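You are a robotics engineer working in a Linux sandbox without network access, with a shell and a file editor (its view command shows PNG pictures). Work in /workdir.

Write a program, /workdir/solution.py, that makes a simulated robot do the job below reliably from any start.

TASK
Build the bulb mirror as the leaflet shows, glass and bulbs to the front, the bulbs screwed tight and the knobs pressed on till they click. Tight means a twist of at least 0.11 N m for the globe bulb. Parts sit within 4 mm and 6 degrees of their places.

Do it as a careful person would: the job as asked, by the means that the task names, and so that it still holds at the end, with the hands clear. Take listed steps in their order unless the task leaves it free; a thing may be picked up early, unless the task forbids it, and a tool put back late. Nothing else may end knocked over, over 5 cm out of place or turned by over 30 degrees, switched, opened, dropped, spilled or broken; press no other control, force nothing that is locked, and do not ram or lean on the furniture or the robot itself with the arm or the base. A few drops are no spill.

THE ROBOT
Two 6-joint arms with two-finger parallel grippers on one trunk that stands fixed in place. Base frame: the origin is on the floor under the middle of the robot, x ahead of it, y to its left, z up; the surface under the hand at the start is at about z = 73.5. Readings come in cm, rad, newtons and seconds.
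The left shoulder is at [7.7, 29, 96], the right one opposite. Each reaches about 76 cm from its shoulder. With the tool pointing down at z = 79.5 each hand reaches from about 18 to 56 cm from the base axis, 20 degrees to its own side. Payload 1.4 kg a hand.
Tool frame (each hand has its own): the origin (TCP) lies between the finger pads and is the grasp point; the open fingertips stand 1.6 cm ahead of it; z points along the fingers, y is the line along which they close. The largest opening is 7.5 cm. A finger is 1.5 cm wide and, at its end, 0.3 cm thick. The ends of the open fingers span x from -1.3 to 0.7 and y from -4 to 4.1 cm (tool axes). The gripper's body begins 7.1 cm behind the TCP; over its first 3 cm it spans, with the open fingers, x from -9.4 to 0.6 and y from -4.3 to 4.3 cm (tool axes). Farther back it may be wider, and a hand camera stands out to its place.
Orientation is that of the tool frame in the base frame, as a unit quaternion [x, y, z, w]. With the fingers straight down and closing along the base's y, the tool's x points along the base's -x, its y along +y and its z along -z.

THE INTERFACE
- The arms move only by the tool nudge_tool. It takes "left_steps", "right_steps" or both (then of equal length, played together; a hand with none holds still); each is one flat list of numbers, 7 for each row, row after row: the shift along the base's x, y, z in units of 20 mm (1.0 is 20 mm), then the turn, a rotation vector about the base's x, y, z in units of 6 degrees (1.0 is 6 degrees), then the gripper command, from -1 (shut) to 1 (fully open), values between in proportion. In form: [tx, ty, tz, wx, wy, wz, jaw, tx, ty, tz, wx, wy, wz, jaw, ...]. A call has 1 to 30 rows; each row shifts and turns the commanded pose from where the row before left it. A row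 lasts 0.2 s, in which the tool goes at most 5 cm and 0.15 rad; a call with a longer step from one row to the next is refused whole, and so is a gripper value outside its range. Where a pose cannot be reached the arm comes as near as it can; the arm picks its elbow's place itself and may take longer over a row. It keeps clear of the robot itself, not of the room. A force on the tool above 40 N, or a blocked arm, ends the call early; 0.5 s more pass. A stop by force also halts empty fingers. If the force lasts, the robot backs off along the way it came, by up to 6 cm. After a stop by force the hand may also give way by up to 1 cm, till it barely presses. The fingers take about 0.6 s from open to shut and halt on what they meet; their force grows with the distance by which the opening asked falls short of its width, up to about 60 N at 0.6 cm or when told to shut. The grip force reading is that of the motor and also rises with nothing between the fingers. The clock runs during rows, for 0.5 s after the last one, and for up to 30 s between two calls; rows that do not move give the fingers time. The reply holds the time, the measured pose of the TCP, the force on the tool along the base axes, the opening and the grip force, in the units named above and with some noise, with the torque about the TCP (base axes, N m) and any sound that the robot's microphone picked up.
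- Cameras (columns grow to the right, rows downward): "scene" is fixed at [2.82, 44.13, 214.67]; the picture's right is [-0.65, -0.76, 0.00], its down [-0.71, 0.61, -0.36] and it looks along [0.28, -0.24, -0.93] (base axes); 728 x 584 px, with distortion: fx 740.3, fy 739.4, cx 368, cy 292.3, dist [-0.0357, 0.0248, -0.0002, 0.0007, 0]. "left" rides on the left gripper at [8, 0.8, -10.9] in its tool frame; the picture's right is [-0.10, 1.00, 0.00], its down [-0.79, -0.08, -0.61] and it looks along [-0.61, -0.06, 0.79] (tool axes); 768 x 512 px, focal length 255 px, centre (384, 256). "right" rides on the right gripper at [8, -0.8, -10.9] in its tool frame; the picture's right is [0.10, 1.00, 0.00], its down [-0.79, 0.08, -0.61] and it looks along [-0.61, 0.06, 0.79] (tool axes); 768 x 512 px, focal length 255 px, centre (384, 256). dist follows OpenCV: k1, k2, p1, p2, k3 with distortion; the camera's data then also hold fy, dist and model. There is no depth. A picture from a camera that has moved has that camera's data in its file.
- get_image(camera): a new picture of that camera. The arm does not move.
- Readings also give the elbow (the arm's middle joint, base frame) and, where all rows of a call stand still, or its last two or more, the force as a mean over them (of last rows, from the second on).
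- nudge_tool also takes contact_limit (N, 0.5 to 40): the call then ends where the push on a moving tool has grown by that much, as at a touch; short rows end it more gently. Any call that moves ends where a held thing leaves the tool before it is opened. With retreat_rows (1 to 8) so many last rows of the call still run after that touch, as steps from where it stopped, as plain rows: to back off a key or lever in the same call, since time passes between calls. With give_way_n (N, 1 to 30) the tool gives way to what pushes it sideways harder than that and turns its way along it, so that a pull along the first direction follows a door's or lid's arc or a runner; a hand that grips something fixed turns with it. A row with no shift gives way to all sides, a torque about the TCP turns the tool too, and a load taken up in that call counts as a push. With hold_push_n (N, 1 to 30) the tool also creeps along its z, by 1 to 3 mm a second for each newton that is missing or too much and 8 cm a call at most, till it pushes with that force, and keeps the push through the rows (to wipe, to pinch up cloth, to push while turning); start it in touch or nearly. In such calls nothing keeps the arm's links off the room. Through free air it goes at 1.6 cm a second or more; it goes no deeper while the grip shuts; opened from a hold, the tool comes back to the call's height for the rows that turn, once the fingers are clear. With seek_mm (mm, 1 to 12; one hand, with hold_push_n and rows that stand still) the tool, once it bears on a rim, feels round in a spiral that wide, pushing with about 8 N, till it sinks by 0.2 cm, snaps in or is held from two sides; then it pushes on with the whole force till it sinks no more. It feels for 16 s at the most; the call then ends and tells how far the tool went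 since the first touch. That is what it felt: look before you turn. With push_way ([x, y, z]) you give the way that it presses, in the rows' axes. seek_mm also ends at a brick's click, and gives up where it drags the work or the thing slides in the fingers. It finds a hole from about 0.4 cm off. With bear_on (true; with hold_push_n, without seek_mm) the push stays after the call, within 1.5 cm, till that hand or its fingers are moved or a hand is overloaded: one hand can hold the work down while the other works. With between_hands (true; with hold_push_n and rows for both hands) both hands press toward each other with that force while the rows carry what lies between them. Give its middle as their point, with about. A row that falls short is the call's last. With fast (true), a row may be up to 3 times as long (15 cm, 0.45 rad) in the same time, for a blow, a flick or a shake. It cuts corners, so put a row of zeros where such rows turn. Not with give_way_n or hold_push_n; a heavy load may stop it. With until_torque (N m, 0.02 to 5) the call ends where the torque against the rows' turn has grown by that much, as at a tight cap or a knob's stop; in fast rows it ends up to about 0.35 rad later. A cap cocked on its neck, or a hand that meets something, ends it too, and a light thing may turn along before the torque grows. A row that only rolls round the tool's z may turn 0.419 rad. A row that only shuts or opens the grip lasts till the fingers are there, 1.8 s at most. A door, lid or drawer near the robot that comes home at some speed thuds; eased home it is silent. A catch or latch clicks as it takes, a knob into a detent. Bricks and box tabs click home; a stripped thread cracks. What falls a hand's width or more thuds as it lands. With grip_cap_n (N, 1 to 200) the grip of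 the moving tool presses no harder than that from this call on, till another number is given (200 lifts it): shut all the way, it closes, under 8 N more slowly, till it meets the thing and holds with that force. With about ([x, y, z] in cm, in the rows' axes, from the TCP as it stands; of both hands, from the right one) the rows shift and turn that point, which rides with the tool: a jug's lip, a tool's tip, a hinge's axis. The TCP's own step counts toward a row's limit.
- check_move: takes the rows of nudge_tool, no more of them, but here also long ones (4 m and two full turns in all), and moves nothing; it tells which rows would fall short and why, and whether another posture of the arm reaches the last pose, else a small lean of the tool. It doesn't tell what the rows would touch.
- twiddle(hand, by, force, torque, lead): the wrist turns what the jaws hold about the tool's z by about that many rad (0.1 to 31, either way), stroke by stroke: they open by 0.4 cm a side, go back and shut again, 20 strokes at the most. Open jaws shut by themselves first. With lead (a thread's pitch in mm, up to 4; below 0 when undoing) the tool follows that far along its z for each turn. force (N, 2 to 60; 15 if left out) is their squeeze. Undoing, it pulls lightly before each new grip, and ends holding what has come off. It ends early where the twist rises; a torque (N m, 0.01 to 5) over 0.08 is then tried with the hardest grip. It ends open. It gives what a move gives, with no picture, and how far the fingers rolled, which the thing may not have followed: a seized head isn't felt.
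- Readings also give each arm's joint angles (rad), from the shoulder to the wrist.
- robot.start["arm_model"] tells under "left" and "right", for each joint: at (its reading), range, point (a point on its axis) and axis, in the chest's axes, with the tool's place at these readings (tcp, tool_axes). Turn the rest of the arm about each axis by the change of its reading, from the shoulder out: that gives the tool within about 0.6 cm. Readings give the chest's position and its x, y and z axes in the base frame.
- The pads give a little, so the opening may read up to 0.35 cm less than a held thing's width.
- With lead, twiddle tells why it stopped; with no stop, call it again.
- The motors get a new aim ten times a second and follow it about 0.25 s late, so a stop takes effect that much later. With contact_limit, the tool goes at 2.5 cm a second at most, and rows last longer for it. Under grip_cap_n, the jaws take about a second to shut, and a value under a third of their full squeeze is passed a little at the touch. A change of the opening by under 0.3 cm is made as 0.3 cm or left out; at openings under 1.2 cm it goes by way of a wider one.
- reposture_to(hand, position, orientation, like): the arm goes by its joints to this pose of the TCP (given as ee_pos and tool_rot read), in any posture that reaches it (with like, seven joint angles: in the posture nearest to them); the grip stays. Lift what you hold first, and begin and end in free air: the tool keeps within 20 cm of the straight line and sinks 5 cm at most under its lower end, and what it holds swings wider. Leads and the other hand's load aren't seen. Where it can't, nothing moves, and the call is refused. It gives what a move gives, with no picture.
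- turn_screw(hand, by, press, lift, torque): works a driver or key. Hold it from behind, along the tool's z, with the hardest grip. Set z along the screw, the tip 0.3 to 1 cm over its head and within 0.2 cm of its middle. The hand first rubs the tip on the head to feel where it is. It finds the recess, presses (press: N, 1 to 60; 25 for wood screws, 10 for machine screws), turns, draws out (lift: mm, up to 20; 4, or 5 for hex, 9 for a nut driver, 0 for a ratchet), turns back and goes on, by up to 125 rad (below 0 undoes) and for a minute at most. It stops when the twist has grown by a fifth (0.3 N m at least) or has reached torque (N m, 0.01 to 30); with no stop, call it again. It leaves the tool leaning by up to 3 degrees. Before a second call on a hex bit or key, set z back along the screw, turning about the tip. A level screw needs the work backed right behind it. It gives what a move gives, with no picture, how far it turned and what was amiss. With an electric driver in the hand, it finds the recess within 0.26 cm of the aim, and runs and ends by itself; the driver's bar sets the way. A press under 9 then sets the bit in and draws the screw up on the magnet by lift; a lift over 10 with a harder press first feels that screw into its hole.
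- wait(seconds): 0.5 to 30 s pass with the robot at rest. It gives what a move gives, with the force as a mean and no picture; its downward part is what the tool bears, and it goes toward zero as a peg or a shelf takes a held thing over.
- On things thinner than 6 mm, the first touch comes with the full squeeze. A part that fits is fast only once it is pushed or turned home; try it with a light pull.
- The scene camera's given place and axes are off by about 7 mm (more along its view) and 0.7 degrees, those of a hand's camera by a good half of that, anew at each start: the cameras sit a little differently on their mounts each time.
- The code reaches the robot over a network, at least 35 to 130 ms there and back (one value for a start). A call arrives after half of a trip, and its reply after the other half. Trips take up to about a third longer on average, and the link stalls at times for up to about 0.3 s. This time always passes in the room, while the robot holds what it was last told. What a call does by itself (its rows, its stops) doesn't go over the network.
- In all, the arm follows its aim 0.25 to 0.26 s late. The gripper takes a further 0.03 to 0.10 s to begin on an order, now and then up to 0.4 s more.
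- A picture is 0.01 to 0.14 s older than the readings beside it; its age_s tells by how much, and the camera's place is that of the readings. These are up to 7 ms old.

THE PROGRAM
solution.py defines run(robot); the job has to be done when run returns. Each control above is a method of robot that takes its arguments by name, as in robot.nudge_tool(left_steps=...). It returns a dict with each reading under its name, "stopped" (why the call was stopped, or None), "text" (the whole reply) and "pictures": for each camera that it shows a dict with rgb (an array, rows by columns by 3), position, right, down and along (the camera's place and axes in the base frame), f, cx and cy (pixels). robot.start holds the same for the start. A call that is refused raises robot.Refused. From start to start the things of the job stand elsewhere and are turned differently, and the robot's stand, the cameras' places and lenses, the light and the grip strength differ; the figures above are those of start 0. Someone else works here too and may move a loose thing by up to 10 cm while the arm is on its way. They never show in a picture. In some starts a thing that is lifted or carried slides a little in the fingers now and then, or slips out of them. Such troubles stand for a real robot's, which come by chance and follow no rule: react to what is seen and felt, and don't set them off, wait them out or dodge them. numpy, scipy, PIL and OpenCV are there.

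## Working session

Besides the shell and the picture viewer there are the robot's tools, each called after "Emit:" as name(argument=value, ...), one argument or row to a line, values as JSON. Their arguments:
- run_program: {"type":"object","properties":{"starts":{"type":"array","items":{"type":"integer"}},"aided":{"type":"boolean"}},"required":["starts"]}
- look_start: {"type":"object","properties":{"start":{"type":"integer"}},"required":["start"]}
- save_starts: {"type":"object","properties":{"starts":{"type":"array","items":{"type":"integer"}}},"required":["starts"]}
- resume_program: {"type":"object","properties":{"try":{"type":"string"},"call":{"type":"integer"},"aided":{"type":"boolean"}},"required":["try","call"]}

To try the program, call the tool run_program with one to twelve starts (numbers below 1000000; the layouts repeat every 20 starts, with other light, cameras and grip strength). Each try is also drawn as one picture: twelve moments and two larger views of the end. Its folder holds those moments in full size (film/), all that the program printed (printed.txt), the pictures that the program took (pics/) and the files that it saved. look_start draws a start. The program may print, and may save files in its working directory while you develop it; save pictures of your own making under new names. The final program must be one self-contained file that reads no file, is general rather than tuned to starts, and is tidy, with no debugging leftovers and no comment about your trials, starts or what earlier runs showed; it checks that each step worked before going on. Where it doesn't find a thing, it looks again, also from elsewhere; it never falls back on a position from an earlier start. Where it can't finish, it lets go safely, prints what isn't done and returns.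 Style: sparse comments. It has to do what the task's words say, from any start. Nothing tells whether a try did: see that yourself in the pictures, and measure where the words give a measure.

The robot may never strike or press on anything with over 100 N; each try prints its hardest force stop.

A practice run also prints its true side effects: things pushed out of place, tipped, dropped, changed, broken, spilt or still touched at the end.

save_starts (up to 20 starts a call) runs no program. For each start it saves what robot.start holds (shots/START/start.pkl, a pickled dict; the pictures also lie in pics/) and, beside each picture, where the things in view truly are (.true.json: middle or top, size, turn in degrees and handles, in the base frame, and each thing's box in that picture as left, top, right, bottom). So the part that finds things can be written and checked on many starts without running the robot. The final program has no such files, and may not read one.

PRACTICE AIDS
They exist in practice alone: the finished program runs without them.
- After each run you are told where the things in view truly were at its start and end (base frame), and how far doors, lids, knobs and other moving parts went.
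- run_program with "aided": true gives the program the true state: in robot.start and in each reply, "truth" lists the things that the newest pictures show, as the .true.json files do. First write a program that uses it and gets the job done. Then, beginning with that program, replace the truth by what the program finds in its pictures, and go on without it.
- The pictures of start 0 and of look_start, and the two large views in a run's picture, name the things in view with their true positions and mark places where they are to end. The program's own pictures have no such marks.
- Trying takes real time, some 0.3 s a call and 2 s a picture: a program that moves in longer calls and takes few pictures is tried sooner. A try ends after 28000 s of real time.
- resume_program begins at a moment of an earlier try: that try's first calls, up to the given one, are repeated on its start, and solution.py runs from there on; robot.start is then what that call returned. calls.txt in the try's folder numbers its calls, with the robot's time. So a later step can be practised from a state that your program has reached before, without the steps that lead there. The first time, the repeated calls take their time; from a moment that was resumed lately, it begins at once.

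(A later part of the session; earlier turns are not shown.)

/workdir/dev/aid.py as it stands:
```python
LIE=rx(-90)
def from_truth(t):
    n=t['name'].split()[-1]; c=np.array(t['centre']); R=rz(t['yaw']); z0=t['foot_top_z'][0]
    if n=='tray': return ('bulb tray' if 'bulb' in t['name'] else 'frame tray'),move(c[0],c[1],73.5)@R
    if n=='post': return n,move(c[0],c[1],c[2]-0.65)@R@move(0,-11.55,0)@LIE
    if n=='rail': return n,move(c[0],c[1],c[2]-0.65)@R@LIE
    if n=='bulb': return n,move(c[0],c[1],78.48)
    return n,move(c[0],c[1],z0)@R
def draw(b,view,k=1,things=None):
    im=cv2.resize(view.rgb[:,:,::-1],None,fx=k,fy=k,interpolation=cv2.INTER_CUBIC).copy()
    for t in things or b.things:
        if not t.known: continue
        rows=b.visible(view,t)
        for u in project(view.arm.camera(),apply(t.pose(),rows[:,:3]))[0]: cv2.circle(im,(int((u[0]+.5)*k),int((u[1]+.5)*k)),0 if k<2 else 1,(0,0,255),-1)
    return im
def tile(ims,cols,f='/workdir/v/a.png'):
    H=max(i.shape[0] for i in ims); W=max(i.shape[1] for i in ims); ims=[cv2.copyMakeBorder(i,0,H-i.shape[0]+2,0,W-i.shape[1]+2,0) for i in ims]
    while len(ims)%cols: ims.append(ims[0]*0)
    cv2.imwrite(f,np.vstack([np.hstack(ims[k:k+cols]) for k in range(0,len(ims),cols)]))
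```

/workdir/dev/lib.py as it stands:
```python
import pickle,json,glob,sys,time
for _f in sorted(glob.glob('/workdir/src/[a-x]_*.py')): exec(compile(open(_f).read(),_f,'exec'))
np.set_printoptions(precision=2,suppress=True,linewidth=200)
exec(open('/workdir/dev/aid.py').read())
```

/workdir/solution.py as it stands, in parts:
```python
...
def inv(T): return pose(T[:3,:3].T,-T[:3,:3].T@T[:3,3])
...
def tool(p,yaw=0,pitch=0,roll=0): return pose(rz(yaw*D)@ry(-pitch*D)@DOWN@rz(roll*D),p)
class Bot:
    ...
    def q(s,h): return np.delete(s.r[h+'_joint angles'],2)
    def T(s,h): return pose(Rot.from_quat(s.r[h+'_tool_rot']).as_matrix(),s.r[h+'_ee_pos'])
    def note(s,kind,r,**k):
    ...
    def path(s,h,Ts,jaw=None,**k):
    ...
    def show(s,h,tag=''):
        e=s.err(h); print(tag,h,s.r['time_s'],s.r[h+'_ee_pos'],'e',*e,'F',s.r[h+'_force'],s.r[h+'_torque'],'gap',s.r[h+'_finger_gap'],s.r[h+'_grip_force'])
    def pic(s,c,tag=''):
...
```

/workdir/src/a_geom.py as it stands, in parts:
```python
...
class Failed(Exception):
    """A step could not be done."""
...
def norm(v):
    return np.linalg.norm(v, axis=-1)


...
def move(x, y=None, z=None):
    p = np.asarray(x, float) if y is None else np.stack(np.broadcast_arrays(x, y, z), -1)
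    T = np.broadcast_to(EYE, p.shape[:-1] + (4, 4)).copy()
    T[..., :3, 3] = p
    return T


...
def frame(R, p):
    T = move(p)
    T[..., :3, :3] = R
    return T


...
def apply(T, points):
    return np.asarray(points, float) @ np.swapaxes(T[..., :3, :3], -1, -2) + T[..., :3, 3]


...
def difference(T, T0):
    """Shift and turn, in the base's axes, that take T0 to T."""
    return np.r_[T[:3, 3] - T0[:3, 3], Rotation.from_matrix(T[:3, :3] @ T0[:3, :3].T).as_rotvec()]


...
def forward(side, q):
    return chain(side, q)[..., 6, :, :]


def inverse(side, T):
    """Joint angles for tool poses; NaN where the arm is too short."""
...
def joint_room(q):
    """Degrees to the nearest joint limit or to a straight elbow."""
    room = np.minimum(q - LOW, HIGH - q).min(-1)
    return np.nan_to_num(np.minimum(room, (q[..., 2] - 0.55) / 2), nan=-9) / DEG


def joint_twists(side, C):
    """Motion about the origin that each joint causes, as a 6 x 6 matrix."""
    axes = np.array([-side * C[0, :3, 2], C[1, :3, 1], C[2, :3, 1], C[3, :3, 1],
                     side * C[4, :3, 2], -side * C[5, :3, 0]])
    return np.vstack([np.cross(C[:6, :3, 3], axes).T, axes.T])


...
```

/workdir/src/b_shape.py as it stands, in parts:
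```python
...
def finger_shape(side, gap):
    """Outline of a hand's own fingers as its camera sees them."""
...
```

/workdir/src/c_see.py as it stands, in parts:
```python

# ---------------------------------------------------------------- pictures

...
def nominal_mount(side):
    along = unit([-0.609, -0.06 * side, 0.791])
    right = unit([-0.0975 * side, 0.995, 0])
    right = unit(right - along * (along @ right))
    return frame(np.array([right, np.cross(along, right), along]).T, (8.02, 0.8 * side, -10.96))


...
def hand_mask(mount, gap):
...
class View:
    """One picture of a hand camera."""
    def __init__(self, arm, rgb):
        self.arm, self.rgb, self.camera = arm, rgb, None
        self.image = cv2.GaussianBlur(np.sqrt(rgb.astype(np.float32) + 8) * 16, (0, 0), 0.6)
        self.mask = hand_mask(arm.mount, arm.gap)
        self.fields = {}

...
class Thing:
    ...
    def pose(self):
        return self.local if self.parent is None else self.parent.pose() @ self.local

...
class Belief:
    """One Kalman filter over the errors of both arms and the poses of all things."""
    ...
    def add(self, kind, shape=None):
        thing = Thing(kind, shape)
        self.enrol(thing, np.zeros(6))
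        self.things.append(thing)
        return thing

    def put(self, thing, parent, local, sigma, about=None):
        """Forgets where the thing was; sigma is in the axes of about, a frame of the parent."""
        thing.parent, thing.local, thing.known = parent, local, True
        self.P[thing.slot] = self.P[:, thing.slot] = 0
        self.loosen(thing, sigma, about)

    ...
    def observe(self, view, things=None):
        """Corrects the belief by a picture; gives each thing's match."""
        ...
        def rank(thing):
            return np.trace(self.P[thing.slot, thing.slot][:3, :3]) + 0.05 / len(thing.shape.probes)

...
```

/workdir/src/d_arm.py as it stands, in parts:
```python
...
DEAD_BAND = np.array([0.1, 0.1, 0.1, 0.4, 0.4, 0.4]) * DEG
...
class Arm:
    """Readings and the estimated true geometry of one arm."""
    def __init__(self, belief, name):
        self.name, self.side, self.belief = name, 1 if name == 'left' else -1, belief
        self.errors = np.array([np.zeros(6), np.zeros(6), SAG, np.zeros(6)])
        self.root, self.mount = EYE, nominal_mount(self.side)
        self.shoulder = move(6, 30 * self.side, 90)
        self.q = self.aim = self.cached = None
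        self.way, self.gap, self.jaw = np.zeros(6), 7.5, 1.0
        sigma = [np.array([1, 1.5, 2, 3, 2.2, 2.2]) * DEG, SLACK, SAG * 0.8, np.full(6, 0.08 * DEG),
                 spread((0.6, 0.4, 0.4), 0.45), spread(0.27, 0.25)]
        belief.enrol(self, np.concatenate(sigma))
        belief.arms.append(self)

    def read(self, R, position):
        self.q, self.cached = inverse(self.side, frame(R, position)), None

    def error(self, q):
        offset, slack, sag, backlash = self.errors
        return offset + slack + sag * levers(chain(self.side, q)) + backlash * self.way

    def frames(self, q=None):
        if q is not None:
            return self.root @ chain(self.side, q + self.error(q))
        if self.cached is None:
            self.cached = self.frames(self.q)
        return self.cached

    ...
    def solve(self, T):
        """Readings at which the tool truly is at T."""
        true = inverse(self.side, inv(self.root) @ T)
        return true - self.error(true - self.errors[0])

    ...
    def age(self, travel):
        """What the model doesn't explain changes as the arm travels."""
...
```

```bash
cd /workdir; sed -i 's|0.05 / len(thing.shape.probes)|0.05 / (1 + len(thing.shape.probes))|' src/c_see.py; python dev/t.py 5 v
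```

```text
1 l fi0.94/1/7
2 l fi0.85/2/0
3 l fi0.74/1/0
4 l fi0.66/1/0
5 l fr0.75/1/36 ba0.80/3/12 po0.71/2/21 fi0.72/0/18
6 l po0.73/3/2 fi0.31/1/1 fr0.71/1/1 ba0.83/3/1 bu0.54/1/8 ra0.71/1/9 po0.69/1/8 pa0.62/2/7 kn0.88/0/11 bu0.85/1/9 bu0.72/0/9 bu0.66/1/6 bu0.67/0/7 bu0.75/1/7
7 l ba0.82/4/2 po0.78/2/1 bu0.60/2/1 bu0.62/2/1 bu0.76/1/0 fr0.76/0/1 po0.66/1/1 bu0.78/0/0 ra0.78/1/1 bu0.70/1/0 pa0.67/2/1
8 l ba0.87/2/2 bu0.63/2/0 bu0.69/1/0 kn0.72/1/0 bu0.76/0/0 bu0.70/1/0 bu0.71/0/0 bu0.82/0/0 kn0.78/0/3 bu0.67/1/3
11 l ba0.87/3/1 bu0.61/4/1 bu0.76/1/0 kn0.78/1/0 po0.74/1/1 bu0.79/0/0 po0.49/1/1 fr0.81/1/1 kn0.72/0/0 bu0.68/0/0
12 l ba0.81/3/1 bu0.64/2/0 kn0.73/1/0 bu0.64/1/0 po0.77/1/1 bu0.72/0/0 po0.67/1/1 fr0.74/1/1 kn0.76/0/0 bu0.78/1/0
13 l ba0.86/2/2 bu0.43/1/0 po0.73/3/0 bu0.58/1/1 po0.70/2/0 fr0.63/1/1 pa0.61/2/1 ra0.79/2/0
14 l ba0.84/2/2 bu0.59/1/0 bu0.69/0/0 bu0.46/0/0 pa0.65/1/0
17 l ba0.86/2/1 bu0.66/1/0 kn0.86/0/0 bu0.79/0/0 po0.73/1/0 bu0.76/0/0 po0.67/1/0 bu0.48/0/0 fr0.68/1/0 kn0.72/0/0 bu0.54/0/0 bu0.73/0/0
18 l ba0.89/2/1 po0.74/1/0 fi0.65/1/1 po0.72/1/0 fr0.47/1/0 fi0.67/2/7
19 l ba0.88/4/1 po0.74/1/0 bu0.48/2/0 bu0.67/1/0 bu0.69/0/0 po0.66/1/0 fr0.78/1/0 pa0.58/2/0 bu0.40/0/0 ra0.79/2/0
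20 l ba0.82/3/1 po0.75/1/0 bu0.54/1/0 fi0.68/1/1 bu0.66/1/0 po0.68/0/0 fr0.45/1/0 pa0.73/2/0 ra0.77/1/0
23 l ba0.84/3/2 po0.72/1/1 bu0.60/1/0 kn0.81/1/0 bu0.75/1/0 fr0.35/1/1 bu0.76/1/0 kn0.82/1/0 bu0.70/1/0
24 l ba0.81/3/2 po0.63/2/0 bu0.30/1/1 fi0.64/0/1 po0.74/1/0 fr0.73/1/0 ra0.79/0/0 fi0.28/0/1
25 l ba0.83/2/2 bu0.62/1/0 kn0.83/1/0 bu0.54/0/0 bu0.42/0/0 pa0.65/0/0 kn0.76/0/0
26 l ba0.81/4/1 po0.66/1/0 fi0.70/0/0 po0.75/1/0 fr0.70/1/0 ra0.71/0/0 fi0.28/0/1
29 r fi0.88/1/7
30 r fi0.87/1/0
31 r fi0.76/1/0
32 r fi0.65/1/0
33 r ba0.82/1/20 po0.71/1/0 bu0.52/1/1 po0.74/1/0 fr0.70/0/0 pa0.38/0/1
34 r ba0.81/2/2 bu0.57/2/1 po0.61/1/0 fi0.55/0/0 bu0.69/1/1 bu0.64/1/0 po0.64/1/0 fr0.63/1/0 pa0.42/1/0 bu0.74/1/1 bu0.67/0/1 ra0.60/1/0 bu0.56/1/1 bu0.47/1/1
35 r ba0.78/2/2 bu0.56/1/0 po0.55/1/1 bu0.58/0/0 pa0.60/0/0 fr0.50/1/0
36 r ba0.81/4/2 bu0.57/2/1 po0.73/1/0 kn0.82/1/1 bu0.84/0/1 bu0.84/0/0 pa0.52/1/0 bu0.78/0/0 fr0.83/0/0 bu0.72/0/0 kn0.88/0/1 bu0.49/0/0 bu0.46/0/0
39 r ba0.72/2/2 bu0.46/1/1 po0.70/2/0 fi0.61/1/0 po0.68/1/0 fr0.69/0/0 ra0.62/1/0
40 r ba0.81/3/2 bu0.56/0/0 kn0.80/1/0 po0.69/0/0 bu0.78/0/1 bu0.70/0/0 kn0.84/0/0 pa0.58/1/0 bu0.73/1/0 bu0.55/0/0 fr0.79/0/0 bu0.44/0/0 bu0.31/0/0
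41 r ba0.77/3/1 bu0.43/2/1 fi0.62/1/0 fr0.58/1/0
42 r ba0.77/5/2 bu0.30/1/0 po0.72/1/0 fi0.57/0/0 pa0.59/1/1 po0.74/0/0 fr0.68/1/0 ra0.63/0/0 fi0.25/1/1
45 r ba0.44/3/2 bu0.29/0/1 po0.40/7/1 fi0.33/0/1 pa0.12/0/1 po0.15/0/1 fr0.24/1/1 ra0.53/4/1 fi0.09/0/1
46 r ba0.74/4/1 bu0.52/1/0 po0.62/1/0 fi0.63/1/0 bu0.41/2/1 pa0.60/0/1 fr0.57/1/0
47 r ba0.83/3/1 bu0.50/1/1 kn0.79/1/0 po0.70/1/0 bu0.80/0/1 bu0.74/0/0 kn0.84/0/0 pa0.43/0/0 bu0.74/0/0 po0.73/0/0 fr0.67/0/0 bu0.72/0/0 bu0.53/0/0 bu0.46/0/0 ra0.63/0/0
48 r ba0.81/1/1 bu0.56/1/0 kn0.87/1/0 po0.66/1/0 bu0.75/1/0 fi0.66/0/1 bu0.58/0/0 kn0.82/0/0 pa0.43/1/0 bu0.67/0/0 po0.71/1/0 bu0.53/0/0 fr0.56/0/0 bu0.49/0/0 bu0.45/0/0 ra0.80/0/0
51 r ba0.77/2/1 bu0.48/1/0 po0.64/2/0 fi0.49/0/1 bu0.64/1/1 pa0.68/0/0 po0.71/1/0 fr0.68/0/0 ra0.66/0/0
52 r ba0.79/3/1 bu0.43/1/0 po0.66/0/0 bu0.64/2/1 bu0.54/1/0 pa0.53/1/0 bu0.59/1/1 po0.72/1/0 fr0.70/0/0 bu0.51/1/0 bu0.47/0/0
53 r ba0.77/3/2 bu0.46/1/0 kn0.85/0/1 po0.72/1/0 bu0.77/1/1 bu0.65/0/0 pa0.46/0/0 bu0.75/0/1 fr0.63/1/0 bu0.48/0/0 bu0.43/0/1 bu0.39/0/0
54 r ba0.79/2/1 bu0.45/1/1 kn0.80/3/1 bu0.60/0/1 bu0.73/1/1 pa0.34/0/0
5 time 5.3
[-0.47 -0.12  0.82 -4.9  -1.83  1.31] [0.   0.13 0.19 0.49 0.   0.  ] [-1.79  0.29  0.47  0.7  -0.4   0.1 ] [-0.05 -0.16  0.24  0.15  0.02 -0.31]
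[ 0.32  0.03  0.62 -0.93  0.75 -1.88] [0.   0.05 0.25 0.34 0.   0.  ] [-0.18  0.31  0.3  -0.38 -0.57  0.06] [ 0.27  0.19 -0.01 -0.35 -0.15  0.15]
ba[0.02 0.08 0.06] po[0.13 0.15 0.06] po[0.11 0.08 0.09] ra[0.14 0.18 0.03] fi[ 0.83 -2.18 -0.01] fi[0.02 0.07 0.01] pa[-0.12  0.02 -0.12] bu[-0.02  0.05  0.06] bu[-0.09  0.03  0.06] bu[-0.04 -0.03 -0.  ] bu[-0.03  0.09  0.05] bu[-0.09  0.06  0.04] bu[-0.04  0.04  0.03] kn[0.   0.09 0.02] kn[-0.05  0.08 -0.01] bu[-0.19  0.1  -0.1 ] fr[ 0.34  0.36 -0.31]
```

```bash
cd /workdir/src; sed -i 's/spread((0.6, 0.4, 0.4), 0.45)/spread((0.9, 0.6, 0.5), 0.45)/' d_arm.py; cat > e_rig.py <<'E'


# ---------------------------------------------------------------- moving

def fixed_box(low, high, T=EYE):
    low, high = np.array(low, float), np.array(high, float)
    return np.r_[T[:3, :3].ravel(), apply(T, (low + high) / 2), (high - low) / 2, 0]


TABLE_BOX = fixed_box((-20, -150, 0), (150, 150, TABLE))
TRUNK = np.array([fixed_box((-12, -44, 60), (16.3, 44, 87.6)), fixed_box((-12, -6, 60), (0, 6, 200))])


def distance_to(points, radii, boxes, cap=4.0):
    """Least gap between spheres (poses x spheres) and boxes, for each pose."""
    R, centre, half, rounding = boxes[:, :9].reshape(-1, 3, 3), boxes[:, 9:12], boxes[:, 12:15], boxes[:, 15]
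    extent = (abs(R) @ half[..., None])[..., 0] + rounding[:, None] + cap
    low, high = points.min(0) - radii[:, None], points.max(0) + radii[:, None]
    s, b = np.nonzero(((low[:, None] < centre + extent) & (high[:, None] > centre - extent)).all(2))
    outside = abs((points[:, s] - centre[b]).swapaxes(0, 1) @ R[b]) - half[b][:, None]
    gaps = norm(np.maximum(outside, 0)) + np.minimum(outside.max(2), 0) - (rounding[b] + radii[s])[:, None]
    return gaps.min(0, initial=cap)


def between(T0, T1, step=0.5):
    """Poses on the straight way from T0 to T1, without T0."""
    d = difference(T1, T0)
    count = int(max(norm(d[:3]) / step, norm(d[3:]) / (4 * step * DEG))) + 1
    u = np.arange(1, count + 1)[:, None] / count
    return frame(Rotation.from_rotvec(d[3:] * u).as_matrix() @ T0[:3, :3], T0[:3, 3] + d[:3] * u)


def subdivide(a, b, step=2 * DEG):
    return np.linspace(a, b, int(abs(b - a).max() / step) + 2)


class Rig:
    """The robot's controls, on top of what is known of the arms and the things."""

    def __init__(self, robot):
        self.robot, self.belief = robot, Belief()
        self.left, self.right = Arm(self.belief, 'left'), Arm(self.belief, 'right')
        self.room = np.array([TABLE_BOX])
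        self.fingers = self.belief.add('fingers', SHAPES['knob'])
        self.take(robot.start)
        for arm in self.belief.arms:
            arm.anchor()

    def other(self, arm):
        return self.left if arm is self.right else self.right

    def take(self, reply):
        self.reply = reply
        for arm in self.belief.arms:
            arm.read(Rotation.from_quat(reply[arm.name + '_tool_rot']).as_matrix(), reply[arm.name + '_ee_pos'])
            arm.gap, arm.force = reply[arm.name + '_finger_gap'], np.array(reply[arm.name + '_force'])
            arm.torque = np.array(reply[arm.name + '_torque'])

    def picture(self, arm):
        shot = self.robot.get_image(camera=arm.name)['pictures'][arm.name]
        R = Rotation.from_matrix(np.array([shot['right'], shot['down'], shot['along']]).T).as_matrix()
        T = frame(R, shot['position']) @ inv(nominal_mount(arm.side))
        arm.read(T[:3, :3], T[:3, 3])
        return View(arm, shot['rgb'])

    def look(self, arm, things=None):
        view = self.picture(arm)
        view.matches = self.belief.observe(view, things)
        return view

    def look_at_fingers(self, view):
        """Finds how the camera sits on its hand."""
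        self.fingers.shape = finger_shape(view.arm.side, view.arm.gap)
        self.belief.put(self.fingers, view.arm, EYE, np.zeros(6))
        found = self.belief.observe(view, [self.fingers]).get(self.fingers)
        self.fingers.known, self.fingers.parent = False, None
        view.mask = hand_mask(view.arm.mount, view.arm.gap)
        return bool(found and found.good)

    def held(self, arm):
        return next((t for t in self.belief.things if t.known and t.parent is arm), None)

    def obstacles(self, arm, ignore=(), other_arm=True):
        boxes = [t.boxes() for t in self.belief.things if t.known and t.parent is not arm and t not in ignore]
        if other_arm:
            spheres = self.other(arm).boxes()
            spheres[:, 15] += 0.3 * (spheres[:, 15] > 1.5) * spheres[:, 15] ** 0.5
            boxes.append(spheres)
        return np.vstack([self.room] + boxes)

    def clearance(self, arm, q, boxes, gap=None, load=None):
        """Free space round the arm and its load (thing, pose in the hand) at joint readings q."""
        q = np.reshape(q, (-1, 6))
        free = np.full(len(q), -9.0)
        valid = np.flatnonzero(joint_room(q) > 1.5)
        for part in np.array_split(valid, len(valid) // 60 + 1) if len(valid) else []:
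            C = arm.frames(q[part])
            centres, radii, berth = arm.spheres(C, gap)
            radii = radii + berth
            if load:
                probes = load[0].shape.probes
                carried = probes[:, :3] @ (C[:, 6] @ load[1])[:, :3, :3].swapaxes(1, 2)
                centres = np.concatenate([centres, carried + (C[:, 6] @ load[1])[:, None, :3, 3]], 1)
                radii = np.r_[radii, probes[:, 3]]
            column = fixed_box((0, -5.5, -5), (0, 5.5, 7), arm.shoulder) + np.r_[np.zeros(12), 5.5, 0, 0, 0]
            own = norm(centres[:, 12:, None] - centres[:, None, :9]) - radii[12:, None] - radii[:9] + 3
            free[part] = np.min([distance_to(centres, radii, np.vstack([boxes, TRUNK])),
                                 distance_to(centres[:, 10:], radii[10:], column[None]),
                                 own[:, 2:].min((1, 2))], 0)
        return free

    def route(self, arm, goal, berth=1.5):
        """Corners of a free way through joint space, or None."""
        thing, boxes, start = self.held(arm), self.obstacles(arm), arm.q
        load = thing and (thing, thing.local)
        ends = self.clearance(arm, [start, goal], boxes, load=load)

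        def passable(q):
            need = np.min([np.full(len(q), berth), ends[0] + 0.1 * abs(q - start).max(1) / DEG,
                           ends[1] + 0.1 * abs(q - goal).max(1) / DEG], 0)
            return self.clearance(arm, q, boxes, load=load) >= need - 0.15

        def free(a, b):
            return passable(subdivide(a, b)).all()

        if ends[1] < -1:
            return None
        if free(start, goal):
            return [start, goal]
        way = self.detour(arm, start, goal, free) or self.search(start, goal, passable)
        if way is None:
            return None
        for _ in range(2):
            corners = np.vstack([way[:1]] + [np.linspace(a, b, 4)[1:] for a, b in zip(way, way[1:])])
            way, i = [corners[0]], 0
            while i < len(corners) - 1:
                i = next(j for j in range(len(corners) - 1, i, -1) if j == i + 1 or free(corners[i], corners[j]))
                way.append(corners[i])
            way.reverse()
        return way

    def detour(self, arm, start, goal, free):
        options = []
        for q in (start, goal):
            T = arm.pose(q)
            moved = [move(Z * up) @ T @ move(0, 0, -back) for up, back in ((5, 0), (0, 5), (10, 2), (16, 2), (4, 10))]
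            options.append([q] + [v for v in arm.solve(np.array(moved)) if joint_room(v) > 2 and free(q, v)])
        for a, b in sorted(itertools.product(*options), key=lambda p: norm(p[0] - start) + norm(p[1] - goal))[1:]:
            if free(a, b):
                return [start, a, b, goal]
        return None

    def search(self, start, goal, passable):
        """Grows two random trees until they meet."""
        trees, rng = [([start], [0]), ([goal], [0])], self.belief.rng

        def extend(tree, target):
            nodes, parents = tree
            near = int(norm((np.array(nodes) - target) * (2, 2, 2, 1, 1, 0.7)).argmin())
            steps = subdivide(nodes[near], target)
            reach = np.argmin(np.r_[passable(steps[1:]), False])
            for k in sorted({*range(8, reach, 8), reach} - {0}):
                nodes.append(steps[k])
                parents.append(near)
                near = len(nodes) - 1
            return near, reach == len(steps) - 1

        def branch(tree, k):
            return [tree[0][k]] + (branch(tree, tree[1][k]) if k else [])

        for attempt in range(500):
            one, two = trees[::1 - 2 * (attempt % 2)]
            middle = start + (goal - start) * rng.random()
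            target = middle + rng.normal(size=6) * rng.uniform(0.1, 0.8) + rng.random() * np.r_[0, -0.5, np.zeros(4)]
            i, _ = extend(one, np.clip(target, LOW + 0.05, HIGH - 0.05))
            j, met = extend(two, one[0][i])
            if met:
                way = branch(one, i)[::-1] + branch(two, j)[1:]
                return way[::-1] if attempt % 2 else way
        return None

    def send(self, arm, path, **options):
        """Plays one row for each joint position; gives False where the robot stopped short."""
        for first in range(0, len(path), 30):
            rows, travel = [], 0
            for q in path[first:first + 30]:
                arm.way = np.clip(arm.way + (q - arm.goal) / (0.1 * DEG), -1, 1)
                aim = q + DEAD_BAND * arm.way
                step = difference(forward(arm.side, aim), forward(arm.side, arm.aim))
                rows += [*step[:3] / 2, *step[3:] / (6 * DEG), arm.jaw]
                travel += abs(q - arm.goal).max()
                arm.goal, arm.aim = q, aim
            self.take(self.robot.nudge_tool(**{arm.name + '_steps': [float(v) for v in rows]}, **options))
            arm.age(travel)
            if self.reply['stopped'] or 'out of reach' in self.reply['text']:
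                arm.anchor()
                return False
        return True

    def follow(self, arm, way, speed=3.2, rest=1, **options):
        """Runs along close joint positions with at most speed cm in a row, easing in and out."""
        way = np.vstack([arm.goal, way])
        T = forward(arm.side, way)
        turns = norm((T[1:, :3, :3] - T[:-1, :3, :3]).reshape(-1, 9)) / np.sqrt(2)
        cost = np.max([norm(np.diff(T[:, :3, 3], axis=0)), turns * 28, abs(np.diff(way, axis=0)).max(1) * 25], 0)
        length = np.r_[0, np.cumsum(cost + 1e-9)]
        for count in itertools.count(1):
            k = np.arange(1, count + 1)
            steps = np.minimum(1, np.minimum(k * 0.4, (count + 1 - k) * 0.3 + 0.05))
            if steps.sum() * speed >= length[-1]:
                break
        marks = np.r_[np.cumsum(steps) / steps.sum(), np.ones(rest)] * length[-1]
        return self.send(arm, np.stack([np.interp(marks, length, q) for q in way.T], 1), **options)

    def go(self, arm, goal, speed=3.2):
        """Moves through free space to joint readings or to a tool pose."""
        goal = arm.solve(goal) if goal.ndim == 2 else goal
        for berth in (1.5, 1.5, 0.8, 0.4):
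            arm.anchor()
            way = self.route(arm, goal, berth)
            if way is not None:
                if self.follow(arm, np.vstack([subdivide(a, b)[1:] for a, b in zip(way, way[1:])]), speed):
                    return
        raise Failed(f'the {arm.name} arm found no way')

    def trace(self, arm, poses, speed=1.0, **options):
        """Moves the tool through close poses, on from where it was last told to be."""
        way = arm.solve(np.concatenate([[arm.pose(arm.goal)], poses]))
        if not joint_room(way[1:]).min() > 0.3:
            raise Failed(f'a move lies out of the {arm.name} arm\'s reach')
        return self.follow(arm, way[1:], speed, **options)

    def line(self, arm, T, speed=1.0, **options):
        return self.trace(arm, between(arm.pose(arm.goal), T), speed, **options)

    def glide(self, arm, point, shift):
        """Joint step that shifts a point of the hand with the wrist left as it is."""
        J = joint_twists(arm.side, arm.frames())[:, :3]
        return np.r_[np.linalg.solve(J[:3] + np.cross(J[3:].T, point).T, shift), 0, 0, 0]

    def settle(self, arm, T, point=(0, 0, 0), tolerance=0.05, degrees=0.7, tries=4):
        """Works a point of the hand onto its place against the friction of the joints."""
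        for attempt in range(tries + 1):
            now = arm.pose()
            shift, tilt = apply(T, point) - apply(now, point), norm(difference(T, now)[3:]) / DEG
            if attempt == tries or (norm(shift) < tolerance and tilt < degrees):
                return norm(shift)
            arm.anchor()
            wrist = tilt > degrees and attempt < tries - 1
            goal = arm.solve(T) if wrist else arm.q + self.glide(arm, apply(now, point), shift)
            if not joint_room(goal) > 0.3:
                return norm(shift)
            self.follow(arm, subdivide(arm.q, goal)[1:], 1.0)

    def grip(self, arm, gap, **options):
        arm.jaw = float(np.clip(gap / 3.75 - 1, -1, 1))
        self.send(arm, [arm.goal], **options)
        return arm.gap
E
python - <<'E'
import re
p='/workdir/src/d_arm.py'; s=open(p).read()
s=s.replace("self.q = self.aim = self.cached = None","self.q = self.goal = self.aim = self.force = self.torque = self.cached = None")
s=s.replace('''    def error(self, q):''','''    def anchor(self):
        """Takes the arm to be resting where it was told to, so that the next rows cancel its lag."""
        self.goal, self.aim = self.q, self.q + DEAD_BAND * self.way

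    def error(self, q):''')
open(p,'w').write(s)
p='/workdir/src/c_see.py'; s=open(p).read()
s=s.replace("self.arm, self.rgb, self.camera = arm, rgb, None","self.arm, self.rgb, self.camera, self.matches = arm, rgb, None, {}")
open(p,'w').write(s)
E
cd /workdir; cat > dev/dbg.py <<'E'
import pickle,time,os
np.set_printoptions(precision=2,suppress=True,linewidth=200)
class Spy:
    """Counts calls and keeps the truth."""
    def __init__(s,robot):
        s.robot=robot; s.start=robot.start; s.Refused=robot.Refused; s.calls=0; s.pics=0; s.truth={}; s.note(robot.start); s.t0=time.time()
    def note(s,r):
        s.last=r.get('truth') or []
        for t in s.last: s.truth[(t['name'],round(t['centre'][0]),round(t['centre'][1]))]=t
    def __getattr__(s,name):
        f=getattr(s.robot,name)
        def call(**k):
            r=f(**k); s.calls+=1; s.note(r)
            if name!='get_image':
                ex=[l for l in r['text'].split('\n') if l and not l.startswith(('time_s','left_','right_','chest','left joints','right joints','stops so far'))]
                if ex or r['stopped']: print(f'   !{s.calls}',r['stopped'],' | '.join(ex)[:400])
            return r
        return call
def snap(rig,view,tag=''):
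    s=rig.robot; s.pics+=1; b=rig.belief
    cv2.imwrite(f'p{s.calls:04d}.jpg',view.rgb[:,:,::-1],[1,97])
    P=b.P; b.P=None; blob=pickle.dumps((b,b.arms.index(view.arm),P.astype(np.float32) if os.environ.get('FULL') else None)); b.P=P
    open(f'p{s.calls:04d}.pkl','wb').write(blob)
def brief(m): return ' '.join(f"{t.kind[:2]}{x.score:.2f}/{x.surprise:.0f}/{x.doubt:.0f}" for t,x in m.items())
E
cat > dev/x1.py <<'E'
def run(robot):
    print('files', os.path.exists('/workdir/dev/aid.py'), os.getcwd(), __name__)
    rig=Rig(Spy(robot)); rng=np.random.default_rng(0)
    rig.room=np.array([TABLE_BOX,fixed_box((20,-100,0),(90,100,84)),fixed_box((42,-60,0),(90,0,91)),fixed_box((55,-100,0),(90,100,150))])
    a=rig.left
    for k in range(10):
        while 1:
            T=tool((rng.uniform(30,50),rng.uniform(8,40),rng.uniform(90,98)),rng.uniform(-40,40),rng.uniform(0,70),rng.uniform(-60,60))
            if rig.clearance(a,a.solve(np.array([T,move(0,0,-3)@T])),rig.obstacles(a)).min()>1: break
        rig.go(a,T); e=[difference(a.pose(),T)]
        for j in range(4):
            rig.settle(a,T,tries=1,tolerance=0.02,degrees=5); e.append(difference(a.pose(),T))
        print('settle',np.array([norm(x[:3]) for x in e])*10,'rot',np.array([norm(x[3:]) for x in e])/DEG)
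        a.anchor(); T0=a.pose(); q=a.q+rig.glide(a,T0[:3,3],-0.6*Z); rig.follow(a,[q],0.3); e1=difference(a.pose(),move(0,0,-0.6)@T0)
        o=[]
        for d in(1.2,1.8,2.6):
            rig.line(a,move(0,0,-d)@T0,0.4); o.append(difference(a.pose(),move(0,0,-d)@T0))
        print('   down',e1[:3]*10,*[x[:3]*10 for x in o],o[-1][3:]/DEG,a.force)
E
cat > dev/mk.sh <<'E'
#!/bin/bash
cd /workdir; cat src/[a-x]_*.py dev/aid.py dev/dbg.py dev/$1.py > solution.py; python -c "import ast;ast.parse(open('solution.py').read())"
E
chmod +x dev/mk.sh; dev/mk.sh x1
```

```text
(no output)
```

Emit:
run_program(
  starts=[8],
  aided=true,
)

```text
start 8: the program ran to its end; ended at 147 s after 90 calls; force stops 0; side effects: none; picture: runs/007_start8/film.png
truly, at the start (base frame, cm): mirror base middle [50.3, 1.2, 75.5], turned -93.0 degrees; mirror post middle [51.7, 32.6, 76.0], turned -84.0 degrees; mirror post middle [55.6, 25.1, 76.2], turned -98.0 degrees; mirror top rail middle [50.2, 40.4, 76.0], turned 6.0 degrees; gold finial middle [36.4, 19.9, 75.5], turned 169.0 degrees; gold finial middle [40.7, 20.2, 75.5], turned -179.0 degrees; mirror pane middle [61.8, -29.5, 82.1], turned -90.0 degrees; globe bulb middle [44.8, -22.1, 77.3], turned -90.0 degrees; globe bulb middle [44.8, -29.5, 77.3], turned -90.0 degrees; globe bulb middle [44.8, -36.9, 77.3], turned -90.0 degrees; globe bulb middle [52.3, -22.1, 77.3], turned -90.0 degrees; globe bulb middle [52.3, -29.5, 77.3], turned -90.0 degrees; globe bulb middle [52.3, -36.9, 77.3], turned -90.0 degrees; control knob middle [38.3, -25.5, 74.8], turned -90.0 degrees; control knob middle [38.3, -33.5, 74.8], turned -90.0 degrees; frame parts tray middle [48.8, 32.6, 74.3], turned -84.0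 degrees
truly, at the end (base frame, cm): mirror base middle [50.3, 1.2, 75.5], turned -93.0 degrees; mirror post middle [51.7, 32.6, 76.0], turned -84.0 degrees; mirror post middle [55.6, 25.1, 76.2], turned -98.0 degrees; mirror top rail middle [50.2, 40.4, 76.0], turned 6.0 degrees; gold finial middle [36.4, 19.9, 75.5], turned 169.0 degrees; gold finial middle [40.7, 20.2, 75.5], turned -179.0 degrees; mirror pane middle [61.8, -29.5, 82.1], turned -90.0 degrees; globe bulb middle [44.8, -22.1, 77.3], turned -90.0 degrees; globe bulb middle [44.8, -29.5, 77.3], turned -90.0 degrees; globe bulb middle [44.8, -36.9, 77.3], turned -90.0 degrees; globe bulb middle [52.3, -22.1, 77.3], turned -90.0 degrees; globe bulb middle [52.3, -29.5, 77.3], turned -90.0 degrees; globe bulb middle [52.3, -36.9, 77.3], turned -90.0 degrees; control knob middle [38.3, -25.5, 74.8], turned -90.0 degrees; control knob middle [38.3, -33.5, 74.8], turned -90.0 degrees; frame parts tray middle [48.8, 32.6, 74.3], turned -84.0 degrees
files True /workdir/runs/007_start8 <run_path>
settle [2.61 2.04 2.06 1.3  1.12] rot [0.67 0.15 0.42 0.19 0.13]
   down [ 0.15 -0.31 -0.68] [ 0.79 -0.11  0.4 ] [0.95 0.18 0.12] [0.05 0.27 0.19] [0.01 0.36 0.13] [-0.9  0.4  1.3]
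settle [2.31 1.37 0.57 0.45 0.5 ] rot [0.78 0.5  0.68 0.57 0.57]
   down [-0.5   0.6   1.66] [-0.89  0.1   1.46] [-1.57 -0.21 -0.13] [-1.44 -0.53  0.29] [ 0.18  0.28 -0.2 ] [-0.3 -0.2  0.9]
settle [1.35 0.58 1.24 1.46 0.86] rot [0.28 0.35 0.4  0.39 0.42]
   down [-0.38  1.99  1.24] [1.19 1.5  0.23] [1.08 1.91 0.55] [1.57 1.21 0.57] [-0.17 -0.51  0.34] [ 1.  -0.7  1. ]
settle [2.18 3.04 3.05 1.14 1.26] rot [0.97 0.72 0.83 0.49 0.51]
   down [ 0.64 -0.41  0.75] [ 0.34 -0.41  1.69] [-0.83 -1.22  2.65] [ 0.02 -1.04  1.84] [-0.01 -0.03 -0.  ] [-0.3  0.7  1. ]
settle [2.78 1.33 1.37 1.22 0.65] rot [0.65 0.32 0.43 0.06 0.43]
   down [0.22 0.31 0.56] [ 0.08 -0.4   0.35] [ 0.97 -0.71  1.06] [ 0.47 -0.01  0.42] [ 0.03 -0.06 -0.1 ] [-0.2  0.   1.2]
settle [0.66 0.88 0.94 0.74 0.93] rot [0.34 0.36 0.36 0.27 0.26]
   down [-0.26  0.19  0.82] [ 0.29  0.2  -0.37] [ 0.78 -0.69  0.43] [0.68 0.21 0.66] [ 0.04 -0.49  0.22] [-0.2  0.6  0.4]
settle [1.33 0.74 0.97 1.5  1.22] rot [0.5  0.25 0.44 0.5  0.1 ]
   down [-0.25 -0.45 -1.08] [-0.36 -0.67  0.21] [0.06 0.85 0.18] [-0.59  0.49  0.08] [ 0.14  0.05 -0.08] [0.4 0.  0.7]
settle [1.14 0.6  0.68 1.22 0.88] rot [0.53 0.32 0.38 0.44 0.32]
   down [ 0.75 -0.63  0.23] [-0.66 -0.72 -0.84] [-0.06 -0.22 -1.12] [-0.04 -1.23  0.21] [-0.12 -0.25 -0.03] [0.5 0.1 0.9]
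settle [0.76 1.83 0.99 1.41 1.88] rot [0.63 0.53 0.36 0.3  0.18]
   down [-0.35 -0.13 -0.05] [-1.55  0.77 -1.21] [-1.84 -0.24 -0.58] [-1.41 -0.25  0.06] [ 0.03  0.2  -0.1 ] [0.1 0.3 0.4]
settle [2.86 1.34 0.28 0.32 0.63] rot [0.82 0.65 0.61 0.61 0.56]
   down [0.66 0.93 0.38] [-0.01  0.25 -1.16] [-0.78  0.37 -0.01] [-0.51  0.01 -0.61] [-0.14  0.1  -0.09] [ 0.5 -0.1  0.7]
```

```bash
cd /workdir; cat > dev/x2.py <<'E'
def run(robot):
    rig=Rig(Spy(robot)); rng=np.random.default_rng(0); DEAD_BAND[:]=0
    a=rig.left; T=tool((42,20,92),10,30,10); a.anchor()
    rig.go(a,T); q0=a.goal.copy(); L=[]
    def rec(t): L.append((t,(a.goal-q0)/DEG,(a.q-q0)/DEG,rig.reply['time_s']))
    rec('go')
    for k in range(6): rig.send(a,[q0]); rec('still')
    for k in range(4): rig.take(rig.robot.wait(seconds=1)); rec('wait')
    for k in range(3): rig.picture(a); rec('pic')
    for j in(0,1,2):
        for s in list(range(1,7))+list(range(5,-4,-1))+[-2,-1,0]:
            rig.send(a,[q0+np.eye(6)[j]*s*0.06*DEG]); rec('j%d'%j)
    for s in list(range(1,7))+list(range(5,-6,-1))+[-4,-3,-2,-1,0]:
        rig.send(a,[q0+np.r_[0,0,0,1,1,1]*s*0.2*DEG]); rec('w')
    pickle.dump(L,open('L.pkl','wb'))
E
dev/mk.sh x2
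```

```text
(no output)
```

Emit:
run_program(
  starts=[8],
  aided=true,
)

```text
start 8: the program ran to its end; ended at 78 s after 90 calls; force stops 0; side effects: none; picture: runs/008_start8/film.png
truly, at the start (base frame, cm): mirror base middle [50.3, 1.2, 75.5], turned -93.0 degrees; mirror post middle [51.7, 32.6, 76.0], turned -84.0 degrees; mirror post middle [55.6, 25.1, 76.2], turned -98.0 degrees; mirror top rail middle [50.2, 40.4, 76.0], turned 6.0 degrees; gold finial middle [36.4, 19.9, 75.5], turned 169.0 degrees; gold finial middle [40.7, 20.2, 75.5], turned -179.0 degrees; mirror pane middle [61.8, -29.5, 82.1], turned -90.0 degrees; globe bulb middle [44.8, -22.1, 77.3], turned -90.0 degrees; globe bulb middle [44.8, -29.5, 77.3], turned -90.0 degrees; globe bulb middle [44.8, -36.9, 77.3], turned -90.0 degrees; globe bulb middle [52.3, -22.1, 77.3], turned -90.0 degrees; globe bulb middle [52.3, -29.5, 77.3], turned -90.0 degrees; globe bulb middle [52.3, -36.9, 77.3], turned -90.0 degrees; control knob middle [38.3, -25.5, 74.8], turned -90.0 degrees; control knob middle [38.3, -33.5, 74.8], turned -90.0 degrees; frame parts tray middle [48.8, 32.6, 74.3], turned -84.0 degrees
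truly, at the end (base frame, cm): mirror base middle [50.3, 1.2, 75.5], turned -93.0 degrees; mirror post middle [51.7, 32.6, 76.0], turned -84.0 degrees; mirror post middle [55.6, 25.1, 76.2], turned -98.0 degrees; mirror top rail middle [50.2, 40.4, 76.0], turned 6.0 degrees; gold finial middle [36.4, 19.9, 75.5], turned 169.0 degrees; gold finial middle [40.7, 20.2, 75.5], turned -179.0 degrees; mirror pane middle [61.8, -29.5, 82.1], turned -90.0 degrees; globe bulb middle [44.8, -22.1, 77.3], turned -90.0 degrees; globe bulb middle [44.8, -29.5, 77.3], turned -90.0 degrees; globe bulb middle [44.8, -36.9, 77.3], turned -90.0 degrees; globe bulb middle [52.3, -22.1, 77.3], turned -90.0 degrees; globe bulb middle [52.3, -29.5, 77.3], turned -90.0 degrees; globe bulb middle [52.3, -36.9, 77.3], turned -90.0 degrees; control knob middle [38.3, -25.5, 74.8], turned -90.0 degrees; control knob middle [38.3, -33.5, 74.8], turned -90.0 degrees; frame parts tray middle [48.8, 32.6, 74.3], turned -84.0 degrees
```

```bash
cd /workdir; cat > dev/plot.py <<'E'
import numpy as np,cv2
def plot(series,f='/workdir/v/a.png',W=1400,H=150):
    ims=[]
    for S in series:
        im=np.full((H,W,3),255,np.uint8); lo=min(np.min(s) for s in S); hi=max(np.max(s) for s in S)+1e-9
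        for s,c in zip(S,[(255,0,0),(0,0,255),(0,150,0),(0,0,0)]):
            p=np.c_[np.linspace(50,W-5,len(s)),H-5-(np.array(s)-lo)/(hi-lo)*(H-10)].astype(np.int32); cv2.polylines(im,[p],False,c,1)
            for u in p: cv2.circle(im,tuple(map(int,u)),2,c,-1)
        cv2.putText(im,'%.2f'%hi,(0,12),0,0.4,0); cv2.putText(im,'%.2f'%lo,(0,H-3),0,0.4,0); im[-1]=128; ims.append(im)
    cv2.imwrite(f,np.vstack(ims))
E
python - <<'E'
import pickle,glob
exec(open('/workdir/dev/plot.py').read())
L=pickle.load(open(sorted(glob.glob('/workdir/runs/*/L.pkl'))[-1],'rb'))
c=np.array([l[1] for l in L]); q=np.array([l[2] for l in L])
plot([[c[:,j],q[:,j]] for j in range(6)])
E
```

```text
(no output)
```

View /workdir/v/a.png

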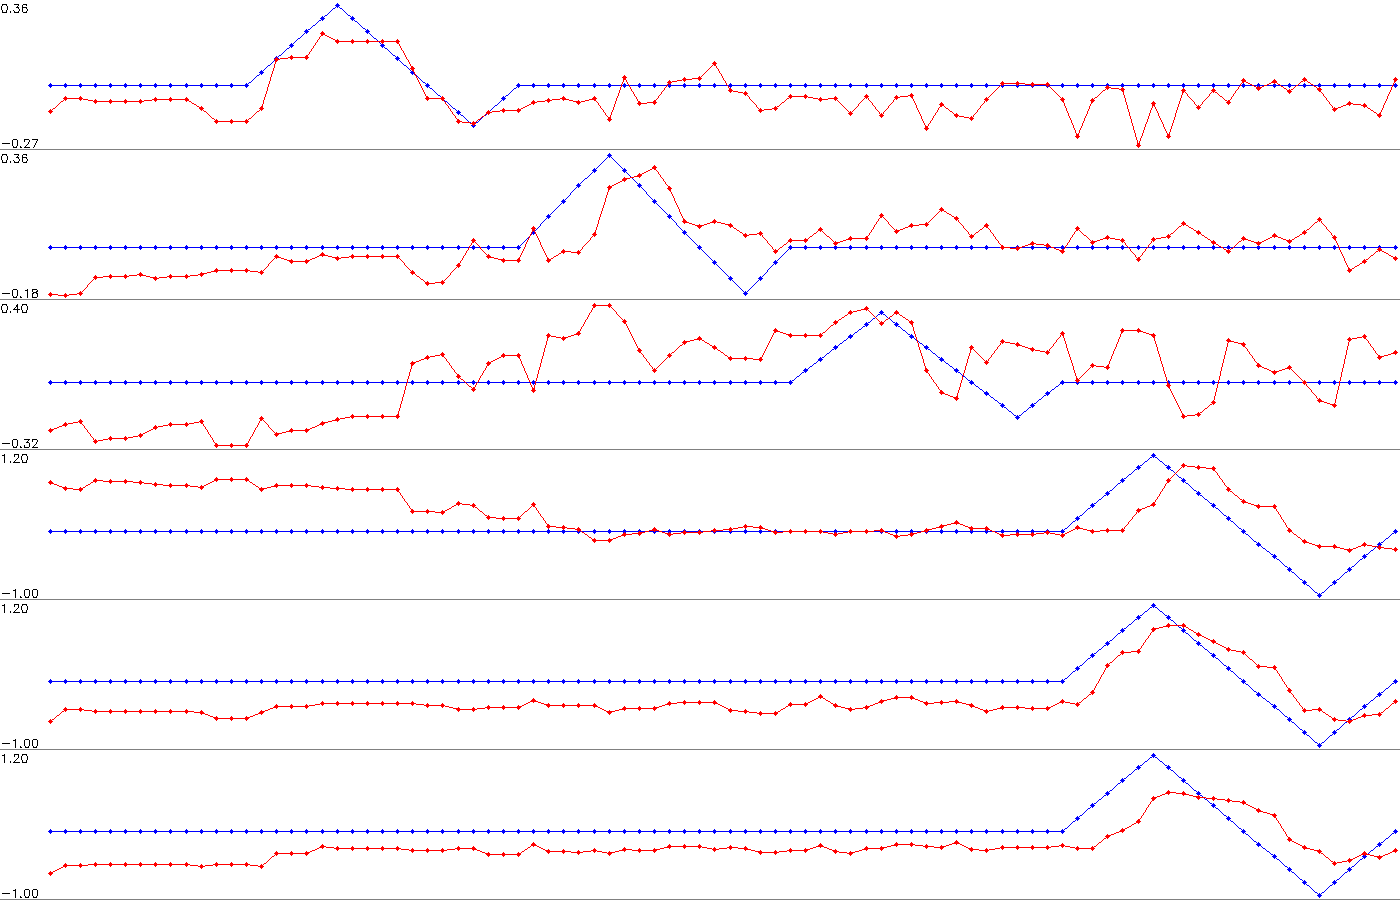

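```bash
cd /workdir; python - <<'E'
exec(open('/workdir/dev/lib.py').read())
exec(open('/workdir/dev/plot.py').read())
L=pickle.load(open(sorted(glob.glob('/workdir/runs/*/L.pkl'))[-1],'rb'))
q0=inverse(1,tool((42,20,92),10,30,10))
e=np.array([difference(forward(1,q0+l[2]*DEG),forward(1,q0+l[1]*DEG)) for l in L])
plot([[e[:,j]*(10 if j<3 else 57.3)] for j in range(6)])
print(np.diff([l[3] for l in L]))
E
```

```text
[0.8 0.9 0.8 0.8 0.8 0.9 1.6 1.6 1.6 1.6 0.  0.  0.  1.2 0.9 0.8 0.8 0.8 0.9 0.8 0.8 0.8 0.9 0.8 0.8 0.9 0.8 0.8 0.8 0.9 0.8 0.8 0.8 0.8 0.9 0.8 0.8 0.8 0.9 0.8 0.8 0.8 0.9 0.8 0.8 0.8 0.9 0.8 0.8
 0.9 0.8 0.8 0.9 0.8 0.8 0.8 0.8 0.9 0.8 0.8 0.8 0.9 0.8 0.8 0.8 0.9 0.8 0.8 0.8 0.9 0.8 0.8 0.8 0.9 0.8 0.8 0.9 0.8 0.8 0.8 0.9 0.8 0.8 0.8 0.8 0.9 0.8 0.8 0.8]
```

View /workdir/v/a.png

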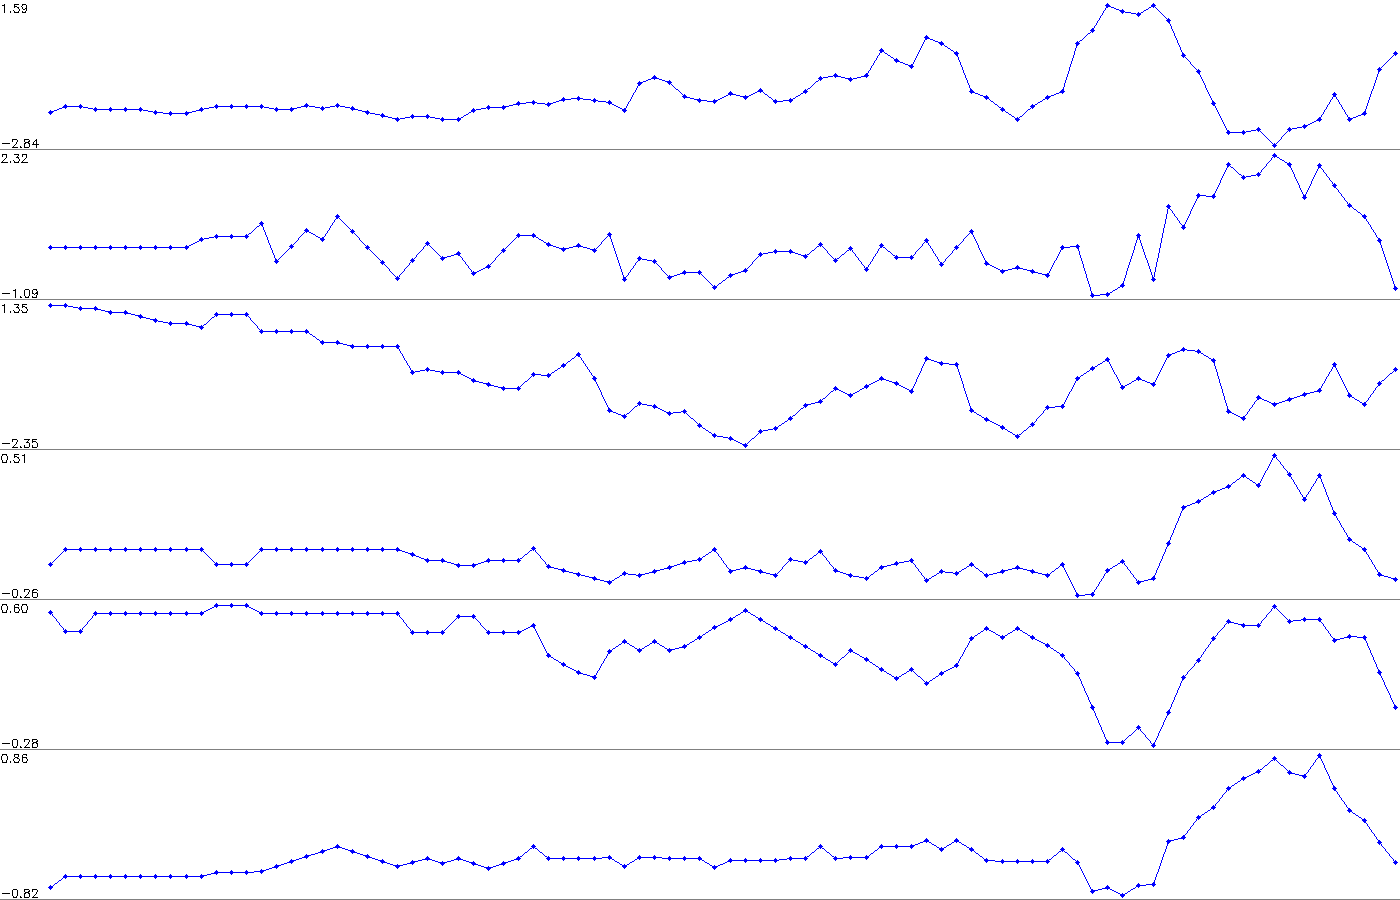

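```bash
cd /workdir; python - <<'E'
p='/workdir/src/e_rig.py'; s=open(p).read()
s=s.replace("""            arm.read(Rotation.from_quat(reply[arm.name + '_tool_rot']).as_matrix(), reply[arm.name + '_ee_pos'])
""","""            joints = np.delete(reply[arm.name + '_joint angles'], 2)
            arm.read(forward(arm.side, joints)[:3, :3], reply[arm.name + '_ee_pos'])
""")
open(p,'w').write(s)
E
cat > dev/x1.py <<'E'
def run(robot):
    rig=Rig(Spy(robot)); rng=np.random.default_rng(int(robot.start['left_ee_pos'][0]*100)%1000)
    rig.room=np.array([TABLE_BOX,fixed_box((20,-100,0),(90,100,84)),fixed_box((42,-60,0),(90,0,91)),fixed_box((55,-100,0),(90,100,150))])
    a=rig.left; R={}; L=[]
    for k in range(36):
        mode=k%6
        while 1:
            T=tool((rng.uniform(30,50),rng.uniform(8,40),rng.uniform(90,98)),rng.uniform(-40,40),rng.uniform(0,70),rng.uniform(-60,60))
            if rig.clearance(a,a.solve(np.array([T,move(0,0,-3)@T])),rig.obstacles(a)).min()>1: break
        DEAD_BAND[:]=np.array([(.1,.1,.1,.4,.4,.4),(0,0,0,.4,.4,.4),(.04,.06,.06,.4,.4,.4),(0,0,0,0,0,0),(.04,.06,.06,.2,.2,.2),(0,0,0,0,0,0)][mode])*DEG
        rig.go(a,T); e=[difference(a.pose(),T)]
        for j in range(9):
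            if j>=5: T=move(0,0,-0.2)@T
            a.anchor(); now=a.pose(); sh=T[:3,3]-now[:3,3]; q0=a.q
            if mode<3: rig.follow(a,[a.q+rig.glide(a,now[:3,3],sh)],1.0)
            elif mode<5: rig.follow(a,[a.solve(move(sh)@now)],1.0)
            else:
                q=a.solve(move(sh)@now); w=np.array([.15,.15,-.2,.5,.5,.5])*DEG
                rig.send(a,[q+w,q-w*.8,q+w*.55,q-w*.3,q])
            e.append(difference(a.pose(),T))
        R.setdefault(mode,[]).append([[norm(x[:2])*10 for x in e],[abs(x[2])*10 for x in e]])
    for m in R: print(m,np.sqrt((np.array(R[m])**2).mean(0)).round(1).tolist())
E
dev/mk.sh x1
```

```text
(no output)
```

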